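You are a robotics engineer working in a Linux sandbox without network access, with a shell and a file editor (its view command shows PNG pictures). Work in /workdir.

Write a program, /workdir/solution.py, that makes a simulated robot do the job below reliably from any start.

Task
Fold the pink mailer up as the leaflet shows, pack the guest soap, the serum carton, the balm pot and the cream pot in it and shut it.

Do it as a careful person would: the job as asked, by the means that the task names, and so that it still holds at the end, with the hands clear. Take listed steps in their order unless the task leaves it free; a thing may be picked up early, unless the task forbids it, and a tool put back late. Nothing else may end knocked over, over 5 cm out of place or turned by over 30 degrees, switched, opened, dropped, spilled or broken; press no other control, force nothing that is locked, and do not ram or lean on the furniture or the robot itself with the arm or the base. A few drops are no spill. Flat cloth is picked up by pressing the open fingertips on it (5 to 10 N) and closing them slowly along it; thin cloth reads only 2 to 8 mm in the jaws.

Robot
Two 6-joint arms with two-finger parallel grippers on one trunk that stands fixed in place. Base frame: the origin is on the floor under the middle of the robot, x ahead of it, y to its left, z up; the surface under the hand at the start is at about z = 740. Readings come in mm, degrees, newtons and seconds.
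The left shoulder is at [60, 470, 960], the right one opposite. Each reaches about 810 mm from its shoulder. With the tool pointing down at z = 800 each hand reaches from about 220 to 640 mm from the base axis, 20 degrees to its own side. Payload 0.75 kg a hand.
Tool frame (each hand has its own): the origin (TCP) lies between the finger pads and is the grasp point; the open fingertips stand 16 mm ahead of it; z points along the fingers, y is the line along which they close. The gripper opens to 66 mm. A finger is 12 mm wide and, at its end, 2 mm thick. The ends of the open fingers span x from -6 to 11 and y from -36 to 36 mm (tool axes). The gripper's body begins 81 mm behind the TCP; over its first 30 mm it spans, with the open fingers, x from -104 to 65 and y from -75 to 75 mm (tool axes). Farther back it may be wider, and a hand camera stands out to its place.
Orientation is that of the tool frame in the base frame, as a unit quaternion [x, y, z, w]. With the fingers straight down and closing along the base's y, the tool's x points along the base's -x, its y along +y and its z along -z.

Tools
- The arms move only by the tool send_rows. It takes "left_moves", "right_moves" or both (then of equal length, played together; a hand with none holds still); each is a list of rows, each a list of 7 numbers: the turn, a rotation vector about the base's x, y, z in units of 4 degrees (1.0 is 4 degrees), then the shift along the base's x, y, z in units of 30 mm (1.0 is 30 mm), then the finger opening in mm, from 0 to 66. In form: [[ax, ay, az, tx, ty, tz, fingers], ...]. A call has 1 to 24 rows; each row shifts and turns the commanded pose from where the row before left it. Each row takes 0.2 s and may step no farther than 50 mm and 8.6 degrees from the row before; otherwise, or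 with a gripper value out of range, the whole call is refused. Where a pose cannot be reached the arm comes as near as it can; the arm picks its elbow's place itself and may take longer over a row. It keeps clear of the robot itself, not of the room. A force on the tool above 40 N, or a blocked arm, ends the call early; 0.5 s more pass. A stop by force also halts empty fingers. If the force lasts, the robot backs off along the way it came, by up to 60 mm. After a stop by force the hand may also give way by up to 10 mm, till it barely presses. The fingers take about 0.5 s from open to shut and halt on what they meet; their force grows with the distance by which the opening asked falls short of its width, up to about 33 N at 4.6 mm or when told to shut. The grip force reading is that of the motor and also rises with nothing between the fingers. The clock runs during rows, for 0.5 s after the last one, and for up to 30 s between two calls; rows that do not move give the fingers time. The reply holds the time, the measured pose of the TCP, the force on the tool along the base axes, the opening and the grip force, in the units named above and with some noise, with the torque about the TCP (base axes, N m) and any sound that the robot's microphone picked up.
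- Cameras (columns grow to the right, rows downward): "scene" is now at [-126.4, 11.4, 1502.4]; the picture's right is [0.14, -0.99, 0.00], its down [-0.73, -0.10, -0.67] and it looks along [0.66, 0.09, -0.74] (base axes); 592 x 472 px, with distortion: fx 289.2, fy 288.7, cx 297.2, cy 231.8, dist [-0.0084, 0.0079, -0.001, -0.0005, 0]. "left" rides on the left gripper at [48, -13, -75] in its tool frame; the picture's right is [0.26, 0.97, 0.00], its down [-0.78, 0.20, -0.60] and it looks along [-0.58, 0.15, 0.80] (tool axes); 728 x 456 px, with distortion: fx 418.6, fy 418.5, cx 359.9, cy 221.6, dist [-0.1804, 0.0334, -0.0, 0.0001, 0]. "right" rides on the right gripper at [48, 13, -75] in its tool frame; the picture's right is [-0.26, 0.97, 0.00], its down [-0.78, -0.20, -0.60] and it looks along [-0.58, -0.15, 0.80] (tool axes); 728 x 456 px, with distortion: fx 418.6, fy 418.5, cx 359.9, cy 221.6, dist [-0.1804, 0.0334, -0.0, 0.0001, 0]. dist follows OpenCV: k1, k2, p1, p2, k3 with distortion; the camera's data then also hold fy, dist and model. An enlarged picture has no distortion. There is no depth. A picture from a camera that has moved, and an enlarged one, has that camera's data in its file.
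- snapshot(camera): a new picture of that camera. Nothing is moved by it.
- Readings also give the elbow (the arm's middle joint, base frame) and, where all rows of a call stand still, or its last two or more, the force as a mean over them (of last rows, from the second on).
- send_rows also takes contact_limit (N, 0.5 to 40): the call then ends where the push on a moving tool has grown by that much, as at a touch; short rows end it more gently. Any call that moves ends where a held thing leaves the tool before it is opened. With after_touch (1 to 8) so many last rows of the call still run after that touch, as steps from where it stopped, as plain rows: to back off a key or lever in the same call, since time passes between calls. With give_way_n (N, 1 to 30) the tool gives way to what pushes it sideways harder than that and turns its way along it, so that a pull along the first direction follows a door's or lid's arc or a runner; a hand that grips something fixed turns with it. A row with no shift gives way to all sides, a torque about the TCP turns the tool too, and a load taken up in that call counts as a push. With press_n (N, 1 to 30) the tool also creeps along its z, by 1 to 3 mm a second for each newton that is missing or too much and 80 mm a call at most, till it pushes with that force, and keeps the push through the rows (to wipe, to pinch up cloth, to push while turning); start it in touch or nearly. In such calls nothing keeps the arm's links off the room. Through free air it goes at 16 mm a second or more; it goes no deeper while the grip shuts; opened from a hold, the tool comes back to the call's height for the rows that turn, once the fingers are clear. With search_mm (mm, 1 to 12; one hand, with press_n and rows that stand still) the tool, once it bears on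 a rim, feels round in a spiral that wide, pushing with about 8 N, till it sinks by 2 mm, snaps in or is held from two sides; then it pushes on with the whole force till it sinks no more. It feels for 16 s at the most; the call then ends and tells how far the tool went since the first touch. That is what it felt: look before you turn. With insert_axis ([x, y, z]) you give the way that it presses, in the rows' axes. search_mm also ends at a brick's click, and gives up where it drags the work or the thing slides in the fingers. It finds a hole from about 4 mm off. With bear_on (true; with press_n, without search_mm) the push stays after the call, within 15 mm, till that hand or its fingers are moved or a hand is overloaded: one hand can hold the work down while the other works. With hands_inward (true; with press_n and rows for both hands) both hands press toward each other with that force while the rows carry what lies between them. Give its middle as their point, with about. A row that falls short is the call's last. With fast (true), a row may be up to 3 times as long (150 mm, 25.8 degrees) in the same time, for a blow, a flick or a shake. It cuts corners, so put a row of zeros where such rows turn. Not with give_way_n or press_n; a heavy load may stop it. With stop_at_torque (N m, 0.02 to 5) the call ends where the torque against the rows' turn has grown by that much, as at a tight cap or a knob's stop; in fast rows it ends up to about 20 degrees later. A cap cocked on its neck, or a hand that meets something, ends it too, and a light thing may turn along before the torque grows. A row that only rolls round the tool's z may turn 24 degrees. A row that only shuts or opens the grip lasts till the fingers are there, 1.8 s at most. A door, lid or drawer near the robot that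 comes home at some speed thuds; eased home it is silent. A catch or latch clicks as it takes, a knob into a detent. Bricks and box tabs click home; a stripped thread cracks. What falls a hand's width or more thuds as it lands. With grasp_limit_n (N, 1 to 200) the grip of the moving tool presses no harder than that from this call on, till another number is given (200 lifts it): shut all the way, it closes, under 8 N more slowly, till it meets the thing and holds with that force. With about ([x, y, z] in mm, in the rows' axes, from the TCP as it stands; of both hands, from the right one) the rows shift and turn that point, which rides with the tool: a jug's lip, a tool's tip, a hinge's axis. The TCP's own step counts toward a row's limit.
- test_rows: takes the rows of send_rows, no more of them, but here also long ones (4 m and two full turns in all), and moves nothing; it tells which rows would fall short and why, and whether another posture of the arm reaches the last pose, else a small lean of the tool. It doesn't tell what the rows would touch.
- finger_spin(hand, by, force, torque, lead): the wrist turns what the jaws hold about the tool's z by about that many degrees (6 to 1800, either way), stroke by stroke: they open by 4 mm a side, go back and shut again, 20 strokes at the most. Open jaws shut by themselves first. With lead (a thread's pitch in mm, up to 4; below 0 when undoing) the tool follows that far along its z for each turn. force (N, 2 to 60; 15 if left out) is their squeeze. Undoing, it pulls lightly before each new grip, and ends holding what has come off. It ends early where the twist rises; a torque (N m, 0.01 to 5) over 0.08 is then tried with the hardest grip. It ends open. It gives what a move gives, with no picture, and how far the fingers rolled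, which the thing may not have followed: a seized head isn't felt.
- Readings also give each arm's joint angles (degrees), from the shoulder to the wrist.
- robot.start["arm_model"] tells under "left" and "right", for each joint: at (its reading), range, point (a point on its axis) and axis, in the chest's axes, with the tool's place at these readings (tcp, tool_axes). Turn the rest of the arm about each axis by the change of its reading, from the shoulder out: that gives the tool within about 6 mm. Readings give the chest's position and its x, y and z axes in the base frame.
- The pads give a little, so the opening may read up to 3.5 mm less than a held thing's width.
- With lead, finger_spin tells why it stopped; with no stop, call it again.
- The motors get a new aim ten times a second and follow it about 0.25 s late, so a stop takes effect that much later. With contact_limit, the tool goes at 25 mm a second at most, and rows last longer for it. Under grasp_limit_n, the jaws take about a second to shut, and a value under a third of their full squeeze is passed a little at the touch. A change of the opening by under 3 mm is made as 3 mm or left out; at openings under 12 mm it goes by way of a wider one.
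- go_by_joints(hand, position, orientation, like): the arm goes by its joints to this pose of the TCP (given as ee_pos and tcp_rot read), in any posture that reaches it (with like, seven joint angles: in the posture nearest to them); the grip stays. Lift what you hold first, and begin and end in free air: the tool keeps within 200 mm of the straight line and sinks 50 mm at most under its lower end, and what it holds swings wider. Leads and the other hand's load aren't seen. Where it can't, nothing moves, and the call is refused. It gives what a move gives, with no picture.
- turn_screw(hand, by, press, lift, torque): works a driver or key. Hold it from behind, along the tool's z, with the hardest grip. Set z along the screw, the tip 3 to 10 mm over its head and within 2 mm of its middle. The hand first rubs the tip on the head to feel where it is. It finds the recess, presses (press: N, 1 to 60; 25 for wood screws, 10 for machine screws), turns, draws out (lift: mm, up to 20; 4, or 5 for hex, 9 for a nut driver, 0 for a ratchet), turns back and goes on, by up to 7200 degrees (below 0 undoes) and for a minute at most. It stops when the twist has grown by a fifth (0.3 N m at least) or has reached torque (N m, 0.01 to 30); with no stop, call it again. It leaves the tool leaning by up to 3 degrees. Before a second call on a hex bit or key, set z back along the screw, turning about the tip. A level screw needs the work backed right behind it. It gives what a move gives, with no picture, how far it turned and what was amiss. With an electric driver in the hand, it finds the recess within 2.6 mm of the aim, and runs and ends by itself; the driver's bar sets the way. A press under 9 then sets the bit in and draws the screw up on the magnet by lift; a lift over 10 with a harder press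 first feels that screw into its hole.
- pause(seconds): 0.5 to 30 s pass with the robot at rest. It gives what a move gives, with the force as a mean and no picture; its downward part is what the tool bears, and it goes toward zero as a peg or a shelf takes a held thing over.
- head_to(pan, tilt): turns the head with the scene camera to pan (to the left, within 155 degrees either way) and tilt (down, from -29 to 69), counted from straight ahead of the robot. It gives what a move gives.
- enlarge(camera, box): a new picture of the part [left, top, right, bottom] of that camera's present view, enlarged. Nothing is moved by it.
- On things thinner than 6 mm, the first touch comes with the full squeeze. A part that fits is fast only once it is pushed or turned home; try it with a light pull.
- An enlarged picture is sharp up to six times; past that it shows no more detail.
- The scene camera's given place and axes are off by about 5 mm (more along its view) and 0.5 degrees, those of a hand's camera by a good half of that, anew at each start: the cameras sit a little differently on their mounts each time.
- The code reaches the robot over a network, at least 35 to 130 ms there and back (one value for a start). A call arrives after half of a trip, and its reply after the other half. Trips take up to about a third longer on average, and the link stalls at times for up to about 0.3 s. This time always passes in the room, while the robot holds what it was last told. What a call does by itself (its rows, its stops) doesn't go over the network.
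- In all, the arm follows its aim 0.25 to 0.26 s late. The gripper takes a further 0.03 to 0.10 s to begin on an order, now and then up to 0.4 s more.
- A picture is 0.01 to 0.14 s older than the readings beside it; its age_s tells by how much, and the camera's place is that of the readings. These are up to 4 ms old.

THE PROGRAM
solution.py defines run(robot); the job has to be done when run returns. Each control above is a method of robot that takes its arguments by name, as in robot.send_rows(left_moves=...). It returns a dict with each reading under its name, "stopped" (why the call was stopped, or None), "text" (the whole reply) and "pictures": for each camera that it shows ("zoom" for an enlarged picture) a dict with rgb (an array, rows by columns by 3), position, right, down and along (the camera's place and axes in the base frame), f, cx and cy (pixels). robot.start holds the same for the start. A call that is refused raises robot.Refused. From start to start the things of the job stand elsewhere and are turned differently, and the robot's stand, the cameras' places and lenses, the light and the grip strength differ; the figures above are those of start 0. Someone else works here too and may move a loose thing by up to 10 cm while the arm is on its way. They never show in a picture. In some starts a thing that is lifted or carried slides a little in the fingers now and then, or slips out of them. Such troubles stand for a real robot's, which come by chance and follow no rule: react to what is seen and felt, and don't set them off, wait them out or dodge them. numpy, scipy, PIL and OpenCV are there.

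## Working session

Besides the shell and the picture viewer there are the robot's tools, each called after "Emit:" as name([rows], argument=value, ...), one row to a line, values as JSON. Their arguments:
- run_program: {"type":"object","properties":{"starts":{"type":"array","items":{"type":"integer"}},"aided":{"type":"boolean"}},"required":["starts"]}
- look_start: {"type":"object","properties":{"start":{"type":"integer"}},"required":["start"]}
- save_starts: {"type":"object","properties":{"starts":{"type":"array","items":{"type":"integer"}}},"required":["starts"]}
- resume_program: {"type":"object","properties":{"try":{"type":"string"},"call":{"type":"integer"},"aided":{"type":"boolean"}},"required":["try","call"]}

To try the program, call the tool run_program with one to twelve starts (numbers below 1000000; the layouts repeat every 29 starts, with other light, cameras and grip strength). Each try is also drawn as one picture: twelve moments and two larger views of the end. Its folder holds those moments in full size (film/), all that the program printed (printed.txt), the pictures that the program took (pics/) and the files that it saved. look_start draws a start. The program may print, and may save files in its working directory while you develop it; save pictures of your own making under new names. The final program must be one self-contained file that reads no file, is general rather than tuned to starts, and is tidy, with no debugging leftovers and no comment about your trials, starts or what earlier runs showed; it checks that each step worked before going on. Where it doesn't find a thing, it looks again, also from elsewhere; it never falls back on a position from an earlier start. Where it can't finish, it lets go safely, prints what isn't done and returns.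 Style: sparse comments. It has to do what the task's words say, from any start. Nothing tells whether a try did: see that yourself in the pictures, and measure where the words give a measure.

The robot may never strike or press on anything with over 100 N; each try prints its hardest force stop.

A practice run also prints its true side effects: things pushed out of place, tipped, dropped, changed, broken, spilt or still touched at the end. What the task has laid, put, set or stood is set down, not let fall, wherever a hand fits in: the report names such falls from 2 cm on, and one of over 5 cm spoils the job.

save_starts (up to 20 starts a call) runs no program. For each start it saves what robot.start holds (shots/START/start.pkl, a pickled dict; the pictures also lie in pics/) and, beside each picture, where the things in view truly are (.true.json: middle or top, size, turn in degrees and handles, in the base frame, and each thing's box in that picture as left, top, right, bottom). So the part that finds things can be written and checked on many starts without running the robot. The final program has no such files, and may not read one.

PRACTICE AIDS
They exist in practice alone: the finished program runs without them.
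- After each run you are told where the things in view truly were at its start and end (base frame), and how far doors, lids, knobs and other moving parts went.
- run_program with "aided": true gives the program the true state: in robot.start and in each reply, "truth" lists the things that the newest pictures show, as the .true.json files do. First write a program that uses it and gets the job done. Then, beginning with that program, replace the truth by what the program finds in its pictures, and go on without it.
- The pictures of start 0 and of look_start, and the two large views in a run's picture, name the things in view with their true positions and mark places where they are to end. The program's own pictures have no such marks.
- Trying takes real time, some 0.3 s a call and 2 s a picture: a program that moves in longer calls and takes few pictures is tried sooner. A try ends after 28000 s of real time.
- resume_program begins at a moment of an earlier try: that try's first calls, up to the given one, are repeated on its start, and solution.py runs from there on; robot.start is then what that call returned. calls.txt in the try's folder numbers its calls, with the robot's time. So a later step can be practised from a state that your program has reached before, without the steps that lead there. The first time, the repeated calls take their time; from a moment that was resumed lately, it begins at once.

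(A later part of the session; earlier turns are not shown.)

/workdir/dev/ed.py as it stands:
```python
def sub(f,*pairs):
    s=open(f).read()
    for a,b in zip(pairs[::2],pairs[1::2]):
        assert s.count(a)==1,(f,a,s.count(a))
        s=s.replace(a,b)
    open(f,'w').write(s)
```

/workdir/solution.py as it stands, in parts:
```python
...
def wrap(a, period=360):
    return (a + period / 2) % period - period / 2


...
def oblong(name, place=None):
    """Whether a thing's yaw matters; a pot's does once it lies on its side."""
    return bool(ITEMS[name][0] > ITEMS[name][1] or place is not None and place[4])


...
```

```bash
cd /workdir/dev; cat m_job.py
```

```text
# ---------------------------------------------------------------- the job

OTHER = {'left': 'right', 'right': 'left'}
WORK = vec(385, -110, -120)
SQUARE = vec(360, -135, -90)
ACROSS = vec(400, 0, -105)
ROLL = {'left': vec(360, -100, -90), 'right': ACROSS}
PACK = vec(355, -18, -97)
INWARD = vec(400, -18, -97)
HUB = vec(325, 250, TABLE + 90)
# name: its place in the box, and the hand's lean and turn there
SLOTS = {'guest soap': ((46, -6), (-9, -8), -3), 'serum carton': ((-54, -4), (9, -13), 5),
         'balm pot': ((-10, 26), (-5, -22), 17), 'cream pot': ((-7, -22), (-1, 0), 0)}
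# what is worked on: the hand that holds the mailer down meanwhile, where, and its axes
GRIPS = {'tuck edge': ('left', -30, -5, tool((-12, -26), 243)), 'front': ('right', -4, 12, tool((30, 14), 200)),
         'back': ('left', -142, -15, tool((-36, -10), 190)), 'right ears': ('left', -30, -3, tool((-28, -13), 90)),
         'left': ('right', 43, 11, tool((5, -22), 100)), 'right': ('left', -34, 11, tool((-10, -23), 74)),
         'left wing': ('right', 20, -2, tool((5, -17), 88)), 'right wing': ('left', -34, 11, tool((-10, -23), 74)),
         'left, packed': ('right', 90, 3, tool((42, -7), -45), 61),
         'right, packed': ('left', -89, -15, tool((-22, -14), 135), 61)}
CREASE = 280.0
FINGERS = np.array([(u * (5.5 + .325 * d), v * np.interp(d, (0, 16, 36, 51, 66), (2, 7.5, 17, 23, 26)), -d)
                    for d in range(0, 67, 2) for u in (-1, 1) for v in (-1, 1)])


def natural(side, P):
    """Tool axes for a fingertip at P: upright, or leaning back as far as the reach needs."""
    back = unit((shoulder(side) - P)[:2])
    for lean in range(0, 41, 2):
        R = tool(lean * back, atand(back[1], back[0]))
        if np.linalg.norm(P - (HAND + 16.5) * R[:, 2] - shoulder(side)) < 565:
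            return R


def steps(first, last, step):
    return np.linspace(first, last, int(abs(last - first) / step) + 2)[1:]


def kept(angle):
    """The bend that a crease keeps from a fold to this angle."""
    return .58 * (angle - 13)


def insist(complaint, done, attempt, tries=3):
    for _ in range(tries):
        if done():
            return
        attempt()
    if not done():
        raise Failed(complaint)


class Job:
    def __init__(self, body):
        self.body, self.site = body, WORK
        self.eye = self.fit = self.grip = self.way_back = None
        self.place, self.angles = vec(380, -100, -90), dict.fromkeys(FLAPS, 0.0)
        self.creased, self.fixed, self.stowed, self.tries = set(), set(), set(), Counter()
        self.tilts = dict.fromkeys(ITEMS, (0,))

    def locate(self, *loose):
        """Finds the mailer anew; the loose flaps may be well off the angles expected."""
        doubt = {name: 0 if name in self.fixed else 10 if name in loose else 2 if angle else .7
                 for name, angle in self.angles.items()}
        held = any(arm.goal.force[2] < -10 for arm in self.body.arms.values())
        for turn, span in ((0, 25), (36, 130), (180, 330)):
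            fit = Fit(self.eye.view(corners(self.place, self.angles), span), self.place, self.angles)
            if turn:
                fit.search(turn, span)
            if fit.follow(doubt, 0 if held else .7):
                break
        else:
            raise Stopped('the mailer is not to be seen')
        self.fit, self.place = fit, fit.x[6:9].copy()
        self.angles = {name: angle if abs(angle) > 2.5 or name in loose or self.angles[name] else 0.0
                       for name, angle in zip(FLAPS, fit.x[10:])}

    def seek(self, *loose):
        """Finds the mailer wherever it lies; if the head does not, the hands look from their sides."""
        for side in (None, *SIDE):
            if side:
                view = self.look_across(side, 340, 220 * SIDE[side] - 80)
            else:
                view = self.eye.view(corners(self.place, self.angles), 330)
            fit = Fit(view, self.place, self.angles)
            fit.search(180, 330)
            self.place = fit.x[6:9]
            with suppress(Stopped):
                return self.locate(*loose)
        raise Stopped('the mailer is not to be seen')

    def expect(self, angles, *loose):
        self.angles.update(angles)
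        self.locate(*angles, *loose)

    def away_from(self, target, within):
        off = target - self.place
        return np.hypot(off[0], off[1]) > within or abs(off[2]) > within / 3

    def confirm(self):
        before = self.place
        self.locate()
        if self.away_from(before, 15):
            raise Stopped('the mailer has moved')

    def tip(self, p, R, gap=0.0, finger=0, force=(0, 0, 0)):
        return tip_pose(self.place, p, R, gap, finger, force)

    def goal(self, side):
        return self.body.arms[side].goal

    def travel(self, poses, height=110):
        """Takes the hands up, across and to straight above the poses."""
        def raised(p):
            return p.but(max(0, TABLE + height - p.p[2]) * UP, force=0 * UP)
        low = {s: raised(self.goal(s)) for s in poses if self.goal(s).p[2] < TABLE + height - 5}
        if low:
            self.body.go(low)
        self.body.swing({s: raised(p) for s, p in poses.items()})

    def bear(self, poses, force):
        """Brings shut fingertips down on the card and presses with them; tells how much higher they found it."""
        if self.angles['back'] > 40:
            for side in poses:
                self.body.go({side: self.outside(side, self.goal(side))})
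                self.body.swing({side: self.station(side)})
            self.body.swing({s: self.overhead(p) for s, p in poses.items()})
        else:
            self.travel(poses)
        self.body.go({s: p.but((0, 0, 8)) for s, p in poses.items()}, rest=1)
        self.body.settle(*poses, within=2)
        self.body.go({s: [p, p.but(force=-14 * UP)] for s, p in poses.items()}, step=3, rest=1)
        found = {s: self.body.arms[s].miss()[2] * UP for s in poses}
        self.body.go({s: [p.but(found[s], force=-f * UP) for f in (14, force)] for s, p in poses.items()}, rest=1)
        return found

    def grip_poses(self, grips, place):
        M, origin = frame(place)
        poses = {}
        for side, (x, y, *axes) in grips.items():
            P = origin + M @ vec(x, y, axes[1] if len(axes) > 1 else CARD)
            R = M @ axes[0] if axes else natural(side, P)
            if R is None or P[0] < 262 and not axes:
                return None
            poses[side] = Pose(P - 16.5 * R[:, 2], R)
        return poses

    def slide(self, grips, target, force=20):
        self.let_go()
        count = int(max(np.linalg.norm((target - self.place)[:2]) / 10, abs(target - self.place)[2] / 3, 3))
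        stages = [self.grip_poses(grips, p) for p in np.linspace(self.place, target, count + 1)]
        if not all(stages):
            raise Failed('the mailer lies out of reach')
        found = self.bear(stages[0], force)
        paths = {}
        for s in grips:
            track = [step[s].but(found[s]) for step in stages]
            paths[s] = [b.but(force=.4 * force * unit(b.p - a.p) - force * UP) for a, b in zip(track, track[1:])]
            paths[s] += [paths[s][-1], track[-1].but(force=-force * UP)]
        self.body.go(paths)
        self.place = target.copy()
        self.withdraw(*grips)
        self.locate()

    def bring(self, target, within):
        """Slides the mailer to where the hands can work on it, in the way that suits how far it is folded."""
        self.site, flat = target, {'left': (-130, -15), 'right': (125, 20)}

        def attempt():
            if self.angles['left wing'] > 60:
                return self.slide({s: GRIPS[OTHER[s] + ', packed'][1:] for s in SIDE}, target)
            if self.angles['right front ear'] > 70 and self.angles['front'] > 78:
                return self.shift('left' if self.place[1] > -60 else 'right', target)
            if self.angles['back'] > 40:
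                return self.slide({'left': (-128, -5, tool((-10, -16), 135)),
                                   'right': (125, -5, tool((-8, -8), 62))}, target)
            shift = (target - self.place - (0, 10, 0)) * (1, 1, 0)
            part = next((t for t in np.linspace(0, 1, 6) if self.grip_poses(flat, self.place + t * shift)), 1)
            if part > 0:
                return self.slide({'right': (45, 25)}, self.place + min(1, part + .2) * shift)
            return self.slide(flat, target)

        insist('the mailer does not slide into place', lambda: not self.away_from(target, within), attempt, 5)

    def on(self, panel, x, y, off=0.0, **angles):
        """A point of a panel, off its middle plane toward the inside, and the panel's axes."""
        R, t = fold({**self.angles, **{k.replace('_', ' '): v for k, v in angles.items()}})[panel]
        return R @ vec(x, y, CARD / 2 + off) + t, R

    def hold(self, work):
        """Has the mailer held down as this work needs it."""
        side, *grip = GRIPS[work]
        self.bring(self.site, 20)
        if self.grip != (side, work):
            self.let_go()
            self.grip = side, work
            self.bear(self.grip_poses({side: grip}, self.place), 21)
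            self.confirm()

    def clamp(self, side):
        """Holds the box by its front wall."""
        if self.grip != (side, 'wall'):
            self.let_go()
            k, body = SIDE[side], self.body
            pose = self.tip((-k * 43, -56.5, 42), tool((-k * 33, 0), 90 + k * 90), 30)
            self.enter(side, pose.but(-55 * pose.R[:, 2]))
            body.settle(side)
            body.go({side: pose}, step=12, rest=1)
            self.grip = side, 'wall'
            body.play({side: [pose.but(gap=0)] * 5})
            if not 1 < body.arms[side].gap < 5:
                raise Stopped('the front wall is not in the fingers')
            body.go({side: pose.but(gap=0, force=-11 * UP)}, rest=1)
            self.confirm()

    def shift(self, side, target):
        """Slides the box by its front wall."""
        self.clamp(side)
        held, (M, origin) = self.goal(side), frame(self.place)
        moved = frame(target)[0] @ M.T
        there = Pose(frame(target)[1] + moved @ (held.p - origin), moved @ held.R, 0, held.force)
        self.body.go({side: [held.but(force=-3 * UP), there.but(force=-3 * UP), there]}, step=10, turn=3, rest=1)
        self.place = target.copy()
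        self.locate()

    def let_go(self):
        if self.grip:
            (side, work), self.grip = self.grip, None
            if work == 'wall':
                free = self.goal(side).but(force=0 * UP)
                self.body.go({side: [free] + [free.but(gap=30)] * 3 + [free.but(-45 * free.R[:, 2], 30)]})
            self.withdraw(side)

    def station(self, side):
        return self.tip((-SIDE[side] * 205, -45, 115), tool((-SIDE[side] * 6, -10), 90 + SIDE[side] * 25))

    def overhead(self, pose):
        """The pose lifted to above the front wall, well clear of the lid."""
        _, y, z = self.local(pose.p)
        return pose.but(rz(self.place[2]) @ vec(0, min(-45 - y, 0), max(122 - z, 36)), force=0 * UP)

    def withdraw(self, *sides):
        """Takes hands up from the mailer and along the front wall to their own sides."""
        free = {s: self.goal(s).but(force=0 * UP) for s in sides}
        self.body.go({s: [p, p.but(frame(self.place)[0] @ vec(0, -10, 35)), self.overhead(p)] for s, p in free.items()})
        self.body.swing({s: self.station(s) for s in sides})

    def brace(self, side, force):
        """The holding hand's pose, pushing back against a force of the other hand."""
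        held = self.goal(side)
        return held.but(force=held.force[2] * UP - .6 * force * vec(1, 1, 0))

    def lifter(self, panel, along, camera, lean=(0, 0), skew=0.0):
        """Makes poses for a finger on the outside of a wall, by angle and distance from its crease."""
        out = vec(*PANELS[panel][2], 0)
        axis = np.abs(np.cross(UP, out))
        hinge = vec(*PANELS[panel][1], CARD / 2) + along * axis

        def at(angle, r, tilt, push=0, lift=0, down=0, deep=0, gap=62, finger=1):
            R = rv(tilt * np.cross(UP, out)) @ tool(lean, camera)
            way, inward = cosd(angle) * out + sind(angle) * UP, cosd(angle) * UP - sind(angle) * out
            return self.tip(hinge + r * way - CARD / 2 * inward + deep * R[:, 2], R, gap,
                            finger * np.sign(R[:, 1] @ out), lift * inward - push * unit(way + skew * axis) - down * UP)
        return at

    def flick(self, side, at, r, push, lift, angles):
        """Sets a fingertip against a flat edge and lifts it by friction, far enough for the crease to keep a bend."""
        body, other = self.body, OTHER[side]
        self.travel({side: at(0, r + 4, 4)})
        body.go({side: at(0, r + 4, 4, deep=-7)}, rest=1)
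        body.settle(side)
        body.go({side: [at(0, r + 4, 4), at(0, r + 4, 4, down=2), at(0, r - 1, 4, 2, down=3)]}, step=3)
        last = at(0, r - 1, 4, push, down=3)
        body.go({side: last, other: self.brace(other, last.force)}, rest=1)
        off = body.arms[side].miss() * vec(1, 1, 0)
        self.watch('hooked')
        body.play({side: [at(a, r - 1, 4 + a / 4, push * min(1, 32 / a), min(a / 15, 1) * lift).but(off)
                          for a in angles]})
        top = angles[-1]
        body.go({side: [at(top, r + 3, 4 + top / 4), at(top, r + 12, 4 + top / 4, deep=-40)],
                 other: self.brace(other, 0 * UP)})

    def sweep(self, side, arc, firm=0):
        """Follows an arc against the holding hand, and pushes on to its end with up to firm newtons."""
        body, other = self.body, OTHER[side]
        body.play({side: arc + arc[-1:], other: [self.brace(other, p.force) for p in arc]})
        for _ in range(3):
            last = self.goal(side)
            spare = firm - np.linalg.norm(last.force)
            if spare < 1 or -body.arms[side].miss() @ unit(last.force) < 1:
                break
            more = min(-body.arms[side].miss() @ unit(last.force), 6, spare)
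            body.go({side: last.but(force=last.force + more * unit(last.force))}, rest=1)

    def scoop(self, side, at, edge, start, top, tilt, deep, gap, step):
        """Gets the finger under a raised edge; gives the poses that take the panel on to top degrees."""
        below = min(deep, (edge * sind(start) - 1) / cosd(tilt(start)))
        before = at(start, edge + 10, tilt(start), deep=below - 3, gap=gap)
        self.travel({side: before})
        self.body.go({side: before}, rest=1)
        self.body.settle(side, within=2)

        def pose(a, load):
            lift = np.clip(load, 0, 1) * CREASE / (edge - deep / 2)
            if a + tilt(a) < 90:
                return at(a, edge, tilt(a), lift=lift, deep=min(deep, below + edge * sind(a - start) / 2), gap=gap)
            return at(a, edge - deep, tilt(a), lift=lift, gap=gap)

        self.body.go({side: pose(start, 0)}, step=6)
        return [pose(a, (a - start) / 12) for a in steps(start, top, step)]
< truncated lines 313-460 >
    def lock_side(self, side):
        """Pinches the wall shut at its foot, so that the tabs ride over the base, and rocks them into their slots."""
        k, body = SIDE[side], self.body

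        def astride(depth, rock, gap, width, down=0):
            way, across = vec(-k * sind(rock), 0, -cosd(rock)), vec(k * cosd(rock), 0, -sind(rock))
            return self.tip(vec(-k * 95.2, 0, 59.5) + depth * way + width / 2 * across, tool((k * rock, -12), 90), gap,
                            force=-down * UP)

        body.go({side: [astride(51, 0, 31, 31, 3), astride(51, 0, 31, 10, 2)],
                 OTHER[side]: self.brace(OTHER[side], 0 * UP)}, step=4, rest=1)
        body.play({side: [astride(51, 0, 0, 10, 2)] * 6})
        self.watch('shut')
        body.go({side: [astride(50, a, 0, (9 + 50 * sind(a)) / cosd(a), 8) for a in (4, 8, 12)]}, turn=2, rest=1)
        self.watch('rocked')
        body.play({side: [astride(50, 12, 34, 20)] * 3})
        self.watch('open')
        body.go({side: [astride(45, 0, 34, 10), astride(-25, 0, 34, 10)]})
        self.watch('up')
        body.go({side: astride(-25, 0, 0, 10)}, rest=1)
        top = self.tip((-k * 87, 0, 61), tool((-k * 9, -14), 90 + k * 45))
        body.go({side: top.but(12 * UP)}, rest=1)
        body.settle(side, within=1.5)
        body.go({side: [top, top.but(force=-27 * UP)]}, step=4, rest=2)
        self.watch('pressed')
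        self.withdraw(side)

    def fold_wing(self, side):
        """The front finger takes the wing round; pinched flat on the lid, it then stays square to it."""
        name, k, body = side + ' wing', SIDE[side], self.body
        M = frame(self.place)[0]
        R = tool((-k * 45, 0), 90 + k * 90)
        front, lid = -np.sign(R[1, 1]), self.on('lid', 0, 168)[0][1]

        def pose(a, load):
            r, load = np.interp(a, (90, 130), (41, 36)), np.clip(load, 0, 1)
            gap = np.clip(r * sind(a) + np.interp(a, (0, 90, 110, 150), (14, 26, 26, 5)), 0, 64)
            give = {'lid': self.angles['lid'] + 11 * load * max(0, cosd(a))}
            return self.against(name, -k * (82.3 + r), 168, R, load * 4.5, gap, front, **give, **{name: a})

        start = self.angles[name]
        first = pose(start - 20, 0)
        self.enter(side, first)
        self.sweep(side, [pose(a, (a - start) / 15) for a in steps(start - 20, 150, 10)])
        self.watch('round')
        flat = self.tip((-k * 48, lid - 1.5, 112), R, self.goal(side).gap)
        body.go({side: flat}, step=4)
        body.play({side: [flat.but(gap=0)] * 8})
        self.watch('flat')
        self.sweep(side, [pose(a, (a - 100) / 50) for a in steps(160, 70, 12)])
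        body.go({side: self.goal(side).but(M @ vec(-k * 70, 0, 20))})

    def back_up(self):
        """Sets the right hand's fingertips behind the back wall, so that the box cannot slide away."""
        M = frame(self.place)[0]
        stop = self.against('back', 15, 94, tool((50, 35), 114), 0)
        self.body.swing({'right': self.station('right').but(M @ vec(40, 0, 40))})
        self.body.swing({'right': stop.but(M @ vec(170, 12, 40))})
        self.body.go({'right': [stop.but(M @ vec(40, 12, 5)), stop.but(M @ vec(0, 8, 0))]}, rest=1)
        self.body.settle('right', within=1.5)
        self.body.go({'right': stop}, step=3)

    def crease_tuck(self, top=85):
        """Takes the tuck by its corner and turns it forward."""
        body, start = self.body, self.angles['tuck']

        def pose(a, gap, back=0):
            P, A = self.on('tuck', -50, 250, tuck=a)
            way = sind(18) * A[:, 0] - cosd(18) * A[:, 1]
            return self.tip(P - back * way, aim(way, -A[:, 2]), gap)

        self.travel({'left': pose(start, 44, 45)}, 230)
        body.go({'left': pose(start, 44)}, rest=1)
        body.play({'left': [pose(start, 0)] * 6})
        self.watch('held')
        load = frame(self.place)[0] @ vec(0, 2.5, -3)
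        self.sweep('left', [pose(a, 0).but(force=min(1, (a - start) / 13) * load) for a in steps(start, top, 4)])
        self.watch('turned')
        self.sweep('left', [pose(a, 0) for a in steps(top, kept(top), 6)])
        body.play({'left': [pose(kept(top), 30)] * 2})
        body.go({'left': pose(kept(top), 30, 45)})
        self.expect({'tuck': kept(top)}, 'lid')

    def close_lid(self):
        """One finger steers the tuck in behind the front wall, the other brings the lid down."""
        body, M = self.body, frame(self.place)[0]

        def axes(tilt):
            return rx(tilt) @ tool((np.interp(tilt, (-12, 40), (-32, -10)), 0), 180)

        def tilted(lid):
            return np.interp(lid, (0, 22, 70), (-12, -6, 35))

        def steering(tuck, tilt, load):
            R = axes(tilt)
            p = self.against('tuck', 0, 260, R, 0, 50, -np.sign(R[:, 1] @ rx(tilt)[:, 1]), tuck=tuck)
            return p.but(force=-6 * np.clip(load, 0, 1) * M @ self.on('lid', 0, 0)[1][:, 1])

        def corner(lid, tilt, load, gap=None):
            R, across = axes(tilt), rx(tilt)[:, 1]
            T, A = self.on('tuck', 0, 258, -CARD / 2, lid=lid, tuck=116)
            P, B = self.on('lid', 0, 200, -CARD / 2, lid=lid)
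            gap = gap or (P - T) @ B[:, 2] / (across @ B[:, 2])
            return self.tip(T, R, gap, -np.sign(R[:, 1] @ across), 4.5 * (A[:, 2] + np.clip(load, 0, 1) * B[:, 2]))

        def pressing(lid, y, tilt, gap, force):
            R = axes(tilt)
            P, A = self.on('lid', 0, y, -CARD / 2, lid=lid)
            return self.tip(P, R, gap, np.sign(R[1, 1]), force * A[:, 2])

        lid, tuck = self.angles['lid'], self.angles['tuck']
        first = steering(tuck - 20, 55, 0)
        self.travel({'left': first.but(M @ vec(0, -30, 25))}, 240)
        body.go({'left': first}, rest=1)
        self.sweep('left', [steering(a, 55, (a - tuck) / 12) for a in steps(tuck - 20, 114, 7)]
                   + [corner(lid, t, 0, 50) for t in steps(55, tilted(lid), 5)])
        self.watch('steered')
        self.angles.update(lid=45.0, tuck=52.0)  # should it spring up again
        self.sweep('left', [corner(a, tilted(a), (a - lid) / 12) for a in steps(lid, 69, 4)])
        self.watch('in')
        body.go({'left': [pressing(70, 189, 35, 40, 4), pressing(72, 192, 18, 62, 5)],
                 'right': self.brace('right', 0 * UP)}, turn=4)
        self.watch('over')
        body.go({'left': [pressing(80, 192, 14, 62, 8), pressing(90, 192, 10, 62, 10), pressing(90, 192, 10, 62, 16)]},
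                step=4, rest=2)
        self.watch('down')
        free = self.goal('left').but(force=0 * UP)
        body.go({'left': [free, free.but(60 * UP)]})

    def hand_view(self, side):
        arm, view = self.body.arms[side], View(self.body.look(side))
        view.t, view.R = hand_camera(side, arm.q, (view.t, view.R), arm.offset, arm.base, arm.mount)
        return view

    def local(self, P):
        M, origin = frame(self.place)
        return (P - origin) @ M

    def clearance(self, points, inside):
        """How far points of a hand that works inside or outside the open box keep from it."""
        x, y, z = self.local(points).T
        if inside:
            return np.min([np.maximum(z - 61, np.minimum(86 - np.abs(x), 55 + y)), 55 - y,
                           np.max([77 - np.abs(x), 8 - y, z - 162], 0)])
        return np.max([np.abs(x) - 96, np.abs(y) - 58, z - np.where(y < 0, 61, 220)], 0).min()

    def way_in(self, pose):
        """To beside the box, over its left end before the wing, and to above the pose."""
        M, origin = frame(self.place)
        way = [HUB, origin + M @ vec(-190, -30, 97), origin + M @ vec(-55, -24, 97), pose.p - 62 * pose.R[:, 2]]
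        return [Pose(p, pose.R, pose.gap) for p in way]

    def way_to(self, pose):
        """From where the hand can turn freely to above a pose outside the box."""
        nearer = pose.p[:2] + 100 * unit((shoulder('left') - pose.p)[:2])
        return [Pose([*np.clip(nearer, (325, 240), (380, 450)), TABLE + 80], pose.R, pose.gap), pose.but(45 * UP)]

    def grasp(self, name, places):
        """The way to a thing that leaves arm and fingers the most room, ending in the grasp, and that room."""
        width, place, (M, origin) = ITEMS[name][1], places[name], frame(self.place)
        P, inside = vec(place[0], place[1], place[3] + 12), place[3] == FLOOR
        stowed = {n: np.r_[(origin + M[:, :2] @ SLOTS[n][0])[:2], self.place[2] + 90] for n in self.stowed}
        rims = [footprint(n, p, 4) for n, p in {**places, **stowed}.items() if n != name]
        others = np.vstack(rims + [(0, 0)]) - P[:2]
        options, keyed, lean = [], oblong(name, place), 0 if place[4] else SLOTS[name][1][1]
        for skew, cant, nod in product((-9, 0, 9, 171, 180, 189) if keyed else range(0, 360, 15),
                                       (0, -12, 12, -24, 24)[:3 + 2 * inside], (0, -14, 14)[:1 + 2 * inside]):
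            turn = place[2] + 90 - place[4] + skew
            across, along = np.abs(others @ rz(turn)[:2, :2]).T
            free = across[along < 14].min(initial=99) - width / 2 - 7.5
            R = rz(turn) @ tool((cant, lean + nod), 90)
            pose = Pose(P - 10 * R[:, 2], R, min(66, width + np.clip(free, 7, 10 if inside else 26)))
            way = (self.way_in if inside else self.way_to)(pose) + [pose]
            Q = [ik('left', p.p, R) for p in way]
            if any(q is None for q in Q) or np.ptp(Q, axis=0).max() > 110:
                continue
            fingers = FINGERS + np.sign(FINGERS) * (0, pose.gap / 2, 0) + 16.5 * UP
            B = pose.p + np.vstack([HAND_POINTS[2:], fingers]) @ R.T
            plate = np.maximum(B[:, 0] - 170, B[:, 2] - 850).min()
            column = np.linalg.norm((B - shoulder('left'))[:, :2], axis=1).min() - 95
            joints = min(min(slack(q - self.body.arms['left'].offset), q[4] - 8) for q in Q)
            room = min(5 * joints, plate, column, 3 * free, 3 * self.clearance(B, inside), 30)
            options.append((way, room - .1 * (B[:, 0].max() - P[0]) * (P[0] > 330)
                            - .4 * abs(wrap(skew, 180 + 2 * place[4])) * keyed - .6 * abs(cant) - .4 * abs(nod)))
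        return max(options, key=lambda option: option[1], default=(None, -999))

    def take(self, name, places):
        """Picks a thing up. If a look from just above shows it elsewhere, notes that in places instead."""
        body, arm, place, way = self.body, self.body.arms['left'], places[name], self.grasp(name, places)[0]
        if way is None:
            raise Failed('the %s is out of reach' % name)
        grasp = way.pop()
        body.swing({'left': way[0]})
        body.go({'left': way[1:]}, rest=1)
        body.settle('left')
        view = self.hand_view('left')
        seen = find_item(view, name, place[3], place, (0,) if place[3] == FLOOR else self.tilts[name])
        self.noted(view, name, place, seen)
        if seen is None and self.tries[name] > 2:
            seen = place
        if seen is None:
            places.clear()
        else:
            places[name] = seen
            shift, turn = (seen - place)[:3] * (1, 1, 0), wrap(seen[2] - place[2], 180 + 2 * seen[4]) * oblong(name, seen)
            self.way_back = way + [Pose(grasp.p + shift, rz(turn) @ grasp.R, grasp.gap)]
            as_planned = seen[4] == place[4] and max(np.linalg.norm(shift), abs(turn)) < 12
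            if as_planned and not self.seize(name, self.way_back[-1]):
                places.clear()
        way = [p.but(gap=arm.goal.gap) for p in way]
        body.go({'left': way.pop()}, step=12)
        body.go({'left': way[::-1]})
        return body.laden

    def seize(self, name, grasp):
        body, arm = self.body, self.body.arms['left']
        body.go({'left': grasp.but(24 * UP)}, rest=1)
        body.settle('left')
        body.go({'left': grasp}, step=8, rest=1)
        if not oblong(name):
            self.tilts[name] = 0, 90  # a pot that slips may land on its side
        body.play({'left': [grasp.but(gap=0)]}, grasp_limit_n=8)
        note('   gap', arm.gap, arm.miss())
        body.laden = 14 < arm.gap < ITEMS[name][1] + 4
        if not body.laden:
            body.play({'left': [grasp] * 3}, grasp_limit_n=200)
        return body.laden

    def can_right(self, name, place):
        """Whether a pot was picked up lying, in such a grip and at such a place that the hand can tilt it upright."""
        return place[4] and self.tries[name] < 6 and place[1] > self.place[1] + 110 \
            and self.goal('left').R[:, 0] @ rz(place[2])[:, 1] > 0

    def set_upright(self, place):
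        """Sets the pot down again, tilted so far that it settles on its bottom."""
        body, R = self.body, tool((0, 48), 90)
        down = Pose(vec(max(place[0], 275), place[1], place[3] + 21) - 3 * R[:, 2], R)
        hub, above = self.way_to(down)
        body.swing({'left': hub})
        body.go({'left': [above, down.but(10 * UP)]}, rest=1)
        body.settle('left')
        body.laden = False
        body.go({'left': down}, step=4, rest=1)
        body.play({'left': [down.but(gap=54)] * 2}, grasp_limit_n=200)
        body.go({'left': [above.but(gap=54), hub.but(gap=54)]})

    def put(self, name):
        body, arm = self.body, self.body.arms['left']
        slot, lean, turn = SLOTS[name]
        R = rz(turn) @ tool(lean, 90)
        P = vec(*slot, CARD + 12) + 6.5 * R[:, 2]
        hub, beside = self.way_in(self.tip(P, R))[:2]
        body.swing({'left': hub})
        body.go({'left': beside})
        self.locate()
        slip(self, name)
        down = self.tip(P, R)
        body.go({'left': self.way_in(down)[2:] + [down.but(-32 * down.R[:, 2])]}, rest=1)
        body.settle('left')
        body.go({'left': down.but(-10 * down.R[:, 2])}, step=6)
        if arm.gap < 14:
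            raise Stopped('the %s has slipped out' % name)
        body.laden = False
        body.go({'left': down.but(force=-2 * UP)}, step=5, rest=1)
        self.watch('down')
        if arm.miss()[2] > 4.5:  # it has met a neighbour
            above, down = down.but(20 * UP), self.tip(P + 6 * unit((*slot, 0) - vec(-8, 3, 0)), R)
            body.go({'left': [above, down.but(20 * UP), down.but(force=-2 * UP)]}, step=5, rest=1)
            self.watch('again')
        down = down.but(gap=arm.gap + 6)
        body.play({'left': [down] * 2}, grasp_limit_n=200)
        self.stowed.add(name)
        body.go({'left': self.way_in(down)[::-1]}, step=18)

    def push_aside(self):
        """Pushes the box away from a thing that has fallen beside its left end."""
        before, after = (self.tip((x, -8, 50), tool((-40, 0), 180), 60) for x in (-112, -52))
        self.body.swing({'left': Pose(HUB, before.R, 60)})
        self.body.go({'left': before}, rest=1)
        self.body.go({'left': after}, step=7, rest=1)
        self.watch('pushed')
        self.body.go({'left': [before, Pose(HUB, before.R, 60)]})
        self.place = self.place + 44 * unit(after.p - before.p)
        self.locate()
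```

```bash
cd /workdir/dev; python3 - <<'E'
from ed import sub
sub('m_job.py', "            shift, turn = (seen - place)[:3] * (1, 1, 0), wrap(seen[2] - place[2], 180 + 2 * seen[4]) * oblong(name, seen)\n",
"            shift = (seen - place)[:3] * (1, 1, 0)\n            turn = wrap(seen[2] - place[2], 180 + 2 * seen[4]) * oblong(name, seen)\n")
E
python3 fin.py; cd ..; python3 -c "import solution"; grep -n "open(\|pickle\|truth\|imwrite\|print(" solution.py; sed -n 1600,1945p solution.py
```

```text
undefined set()
unused {'run', '__init__', '_'}
self undefined set()
1946 lines; long: []
813:def footprint(name, place, parts=1):
857:        R, lying, rim = rz(place[2]) @ rx(place[4]), place[4] > 0, footprint(name, np.zeros(3))
905:    ring = place[:2] + 1.5 * (footprint(name, place, 6) - place[:2])
1508:        rims = [footprint(n, p, 4) for n, p in {**places, **stowed}.items() if n != name]
1944:            print('Gave up: %s. Not done: %s.' % (trouble, ', '.join(what for _, what in stages[i:])))
        down = self.tip(P, R)
        body.go({'left': self.way_in(down)[2:] + [down.but(-32 * down.R[:, 2])]}, rest=1)
        body.settle('left')
        body.go({'left': down.but(-10 * down.R[:, 2])}, step=6)
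        if arm.gap < 14:
            raise Stopped('the %s has slipped out' % name)
        body.laden = False
        body.go({'left': down.but(force=-2 * UP)}, step=5, rest=1)
        if arm.miss()[2] > 4.5:  # it has met a neighbour
            above, down = down.but(20 * UP), self.tip(P + 6 * unit((*slot, 0) - vec(-8, 3, 0)), R)
            body.go({'left': [above, down.but(20 * UP), down.but(force=-2 * UP)]}, step=5, rest=1)
        down = down.but(gap=arm.gap + 6)
        body.play({'left': [down] * 2}, grasp_limit_n=200)
        self.stowed.add(name)
        body.go({'left': self.way_in(down)[::-1]}, step=18)

    def push_aside(self):
        """Pushes the box away from a thing that has fallen beside its left end."""
        before, after = (self.tip((x, -8, 50), tool((-40, 0), 180), 60) for x in (-112, -52))
        self.body.swing({'left': Pose(HUB, before.R, 60)})
        self.body.go({'left': before}, rest=1)
        self.body.go({'left': after}, step=7, rest=1)
        self.body.go({'left': [before, Pose(HUB, before.R, 60)]})
        self.place = self.place + 44 * unit(after.p - before.p)
        self.locate()

    def clear(self, side):
        """Draws a hand out along its fingers and away to its own side; what it carries is put back."""
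        body, arm = self.body, self.body.arms[side]
        carrying = side == 'left' and body.laden and arm.gap > 14
        body.laden &= side != 'left'
        free = arm.goal.but(gap=0 if carrying else min(66, arm.gap + 25), force=0 * UP)
        out = free.but(-45 * free.R[:, 2])
        x, y, z = self.local(out.p)
        if z < 260:
            body.go({side: [free] * 3 + [out]}, step=12)
            body.go({side: self.overhead(out) if abs(x) < 110 and y < 50 else out.but(max(0, 122 - z) * UP)})
            body.go({side: self.outside(side, arm.goal)})
        if carrying:
            *way, home = self.way_back
            body.swing({side: way[0].but(gap=0)})
            body.go({side: [p.but(gap=0) for p in way + [home] * 2] + [home] * 5 + way[::-1]}, step=10)
        body.swing({side: PARK[side]})
        body.play({side: [PARK[side]]}, grasp_limit_n=200)

    def release(self):
        """Takes both hands away, the holding one last."""
        holder, self.grip = self.grip and self.grip[0], None
        for side in sorted(SIDE, key=lambda s: s == holder):
            for _ in range(2):
                with suppress(Stopped):
                    self.clear(side)
                    break
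            with suppress(Stopped):
                self.body.home(side, PARK[side])

    def find_again(self):
        try:
            self.locate(*FLAPS)
        except Stopped:
            self.seek(*FLAPS)

    def carry_out(self, stage):
        for attempt in range(4, -1, -1):
            try:
                if attempt < 4 and self.fit:
                    self.find_again()
                return stage()
            except Stopped:
                if not attempt:
                    raise
                self.release()

    def prepare(self):
        """Brings the blank to where the hand cameras see it well, and calibrates arms and head on it."""
        for side in SIDE:
            self.body.home(side, PARK[side])
        self.eye = Eye(self.body)
        self.seek()
        for _ in range(3):
            self.bring(WORK, 25)
            self.body.swing(PARK)
            self.locate()
            before, place = self.place, calibrate(self.body, self.place)
            self.locate()
            if place is not None and np.abs(self.place - before).max() < 3 and self.eye.align(place):
                self.place = place
                return
        raise Failed('the arms cannot be calibrated')

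    def raise_walls(self):
        def flick_back():
            self.hold('tuck edge')
            self.flick('right', self.lifter('back', 97, 0, skew=.35), 157.5, 7, 1.8, (1, 3, 6, 10, 14, 19, 24, 29))
            self.expect({'back': 3}, 'lid')

        def flick_front():
            self.hold('front')
            self.flick('left', self.lifter('front', -22, 0), 57.8, 12, 4.8, (2, 4, 8, 12, 17, 23, 30))
            self.expect({'front': 8})

        def fold_front():
            self.hold('front')
            self.fold_front(163)
            self.creased.add('front')
            self.expect({'front': 87, 'left front ear': -34, 'right front ear': -34})

        def fold_back():
            self.hold('back')
            self.fold_back(157)
            self.creased.add('back')
            self.expect({'back': 85, 'lid': 1, 'left back ear': -22, 'right back ear': -22})

        if not self.creased:
            self.bring(WORK, 7)
        insist('the back wall does not lift', lambda: self.on('tuck', 0, 275)[0][2] > 8, flick_back, 5)
        insist('the front wall does not lift', lambda: self.angles['front'] > 5, flick_front, 5)
        for wall, attempt in (('front', fold_front), ('back', fold_back)):
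            insist('the %s wall does not stand' % wall,
                   lambda: wall in self.creased and self.angles[wall] > 60, attempt, 2)

    def stand_wall(self, wall, angle):
        for more in (0, 3):
            if self.angles[wall] < angle - 3:
                self.hold('right ears')
                self.stand(wall, angle + more)
                self.expect({wall: angle})
        if self.angles[wall] < angle - 10:
            raise Failed('the %s wall does not stand' % wall)

    def turn_ear_in(self, side, wall):
        ear = '%s %s ear' % (side, wall)

        def attempt():
            if self.angles[wall] < 71:
                self.stand_wall(wall, 78)
            if wall == 'back' and self.angles[wall] > 85:
                self.hold('left')
                self.lay_back(82)
                self.expect({wall: 80})
            self.hold('left' if side == 'left' else 'right ears')
            self.fold_ear(side, wall, 163)
            self.expect({ear: 85, wall: 68})

        insist('the %s does not stay in' % ear, lambda: self.angles[ear] > 70, attempt)

    def turn_ears_in(self):
        self.bring(SQUARE, 15)
        for side, wall in product(SIDE, ('back', 'front')):
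            self.turn_ear_in(side, wall)
        for wall in ('front', 'back'):
            self.stand_wall(wall, 89)

    def build_side(self, side):
        outer, top, inner = parts = [side + ' ' + part for part in ('outer', 'top', 'inner')]
        ears, stood = [side + ' front ear', side + ' back ear'], []

        def flick():
            self.hold(side)
            self.flick(side, self.lifter(inner, 0, 90), 56.2, 12, 3, (2, 4, 8, 12, 17, 23, 30, 38, 45, 52))
            self.expect({inner: 11}, outer)

        def raise_outer():
            insist('the %s side does not lift' % side,
                   lambda: self.on(inner, -SIDE[side] * 214.4, 0)[0][2] > 8, flick, 8)
            self.hold(side)
            self.raise_side(side)
            self.expect({outer: 44}, inner, *ears)

        def lock():
            self.site = ROLL[side]
            self.angles.update(dict.fromkeys(ears, 90.0))
            self.fixed.update(ears)
            self.shift(OTHER[side], self.site)
            clicks = self.body.clicks
            self.roll_side(side)
            self.lock_side(side)
            self.expect({outer: 44}, top, inner, 'front', 'back')  # unless the tabs hold it upright
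            stood.append(self.angles[outer] > 82)
            if stood[-1] and (self.body.clicks >= clicks + 2 or sum(stood) > 1):
                self.angles.update(dict.fromkeys(parts, 90.0))
                self.fixed.update(parts)

        insist('the %s side does not stand' % side, lambda: self.angles[outer] > 30, raise_outer, 2)
        insist('the tabs of the %s side do not lock' % side, lambda: outer in self.fixed, lock, 4)

    def build_sides(self):
        self.build_side('left')
        self.bring(ACROSS, 20)
        self.build_side('right')
        self.angles.update(front=90.0, back=89.0)
        self.fixed.update(('front', 'back'))

    def turn_wing_in(self, side, work):
        def attempt():
            self.hold(side + work)
            self.fold_wing(side)
            self.expect({side + ' wing': 95}, 'lid')

        insist('the %s wing does not stay in' % side, lambda: self.angles[side + ' wing'] > 86, attempt)

    def turn_wings_in(self):
        self.bring(PACK, 15)
        for side in ('right', 'left'):
            self.turn_wing_in(side, ' wing')
        self.let_go()

    def look_across(self, side, x, y):
        """A hand's view from above x, y toward the other side."""
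        pose = Pose((x, y, 1015), tool((0, 0), 90 * SIDE[side]), 66)
        parked = Pose(PARK[side].p, pose.R, 66)
        self.body.swing({side: parked})
        self.body.go({side: pose}, rest=1)
        view = self.hand_view(side)
        self.body.go({side: parked})
        return view

    def views(self):
        yield self.eye.view(ZONES[0], 0)
        yield self.fit.view
        yield self.eye.view(ZONES[1], 0)
        for side, y in (*product(['left'], (540, 440, 340, 240, 150, 70)), ('right', -340), ('right', -230)):
            yield self.look_across(side, 370, y)

    def survey(self, names):
        """Where these things stand; what the head does not see is sought with the hands."""
        places = dict.fromkeys(names)
        for view in self.views():
            places = {name: spot(view, name, self.place, self.tilts[name]) if place is None else place
                      for name, place in places.items()}
            if all(place is not None for place in places.values()):
                break
        return {name: place for name, place in places.items() if place is not None}

    def unpacked(self):
        """What is still to be packed. A thing that has fallen in is taken up again, if the fingers can get it."""
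        self.body.swing(PARK)
        self.locate('lid', 'left wing', 'right wing')
        self.stowed = {name for name in self.stowed if in_box(self.fit.view, name, self.place, SLOTS[name][0])}
        self.stowed |= {name for name in ITEMS if self.tries[name] > 3 and in_box(self.fit.view, name, self.place)}
        return [name for name in ITEMS if name not in self.stowed]

    def pack(self):
        while todo := self.unpacked():
            hopeful = [name for name in todo if self.tries[name] < 8]
            if not hopeful:
                raise Failed('not in the box: ' + ', '.join(todo))
            places = self.survey(hopeful)
            self.tries.update(2 * [name for name in hopeful if name not in places])
            while places and all(self.tries[name] < 8 for name in places):
                room = {name: min(self.grasp(name, places)[1], 3) for name in places}
                name = max(places, key=lambda n: (places[n][3] != BOARD, room[n]))
                x = self.local(np.r_[places[name][:2], TABLE])[0]
                self.tries[name] += 1
                if room[name] < 0 and -175 < x < -92 and not self.away_from(PACK, 25):
                    self.push_aside()
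                elif self.take(name, places):
                    place = places.pop(name)
                    if self.can_right(name, place):
                        self.set_upright(place)
                        break
                    self.put(name)

    def looks_shut(self):
        """Whether the things are hidden, the front wall's edge shows before the tuck and nothing stands out."""
        self.body.swing(PARK)
        angles, sure = dict.fromkeys(FLAPS, 90.0), dict.fromkeys(FLAPS, 0)
        fit = Fit(self.eye.view(corners(self.place, angles), 50), self.place, angles)
        fit.search(6, 40)
        found, place = fit.follow(sure, 0), fit.x[6:9]
        shown, lacking = np.array(fit.tally(fit.x))[:, NAMES.index('front')]
        if not found or shown < 2 * lacking or any(in_box(fit.view, name, place) for name in ITEMS):
            return False
        fit = Fit(self.look_across('right', np.clip(place[0] - 50, 280, 400), place[1] - 215), place, angles)
        found = fit.follow(sure, 0)
        shown, lacking = np.sum(fit.tally(fit.x, 4), 1)
        if not found or lacking > .15 * shown:
            return False
        self.place, self.angles = place, angles
        return True

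    def press_lid(self):
        """Presses the lid home; tells whether it lies level with the walls."""
        proud = self.bear({'left': self.tip((0, -36, 61), tool((-12, -10), 135))}, 18)['left'][2]
        self.withdraw('left')
        return proud < 5

    def find_sprung_lid(self):
        view = self.eye.view(corners(self.place, self.angles), 60)
        fits = [Fit(view, self.place, {**self.angles, 'lid': lid, 'tuck': tuck})
                for lid, tuck in product(range(10, 91, 8), (30, 50, 70))]
        for fit in fits:
            fit.search(21, 70)
            fit.refine(np.r_[np.zeros(6), 15, 15, 6, 0, [10 * (name in ('lid', 'tuck')) for name in FLAPS]],
                       (12, 8, 5, 3, 2))
        best = max(fits, key=lambda fit: fit.score(fit.x)).x
        self.place, self.angles = best[6:9], dict(zip(FLAPS, best[10:]))
        if self.angles['lid'] > 70:
            raise Failed('the lid is stuck')

    def tuck_lid_in(self):
        if self.angles['lid'] > 12:
            self.find_sprung_lid()
        else:
            self.locate('lid', 'tuck', 'left wing', 'right wing')
            for side in ('right', 'left'):
                self.turn_wing_in(side, ', packed')
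        self.bring(PACK, 25)
        self.let_go()
        self.back_up()
        self.confirm()
        insist('the tuck does not stay bent', lambda: self.angles['tuck'] > 30, self.crease_tuck)
        self.close_lid()
        self.body.go({'right': self.goal('right').but(frame(self.place)[0] @ vec(170, 20, 40))})

    def at_edge(self):
        """Whether the table ends at or under the front wall."""
        M, origin = frame(self.place)
        view = self.eye.view(corners(self.place, self.angles), 50)
        strip = origin + np.array([(x, -78, 0) for x in range(-90, 91, 6)]) @ M.T
        return np.mean(sample(view.tone, view.project(strip)) < -.4) < .8

    def shut(self):
        for _ in range(4):
            if not self.looks_shut():
                self.tuck_lid_in()
                continue
            if self.at_edge():
                self.bring(INWARD, 15)
            if self.press_lid() and self.looks_shut():
                return
        raise Failed('the lid does not stay shut')


def run(robot):
    job = Job(Body(robot))
    stages = [(job.prepare, 'finding the mailer'), (job.raise_walls, 'raising the front and back walls'),
              (job.turn_ears_in, 'turning the ears in'), (job.build_sides, 'rolling and locking the side walls'),
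              (job.turn_wings_in, 'turning the wings in'), (job.pack, 'packing'), (job.shut, 'shutting the lid')]
    for i, (stage, _) in enumerate(stages):
        try:
            job.carry_out(stage)
        except Failed as trouble:
            job.release()
            print('Gave up: %s. Not done: %s.' % (trouble, ', '.join(what for _, what in stages[i:])))
            return
```

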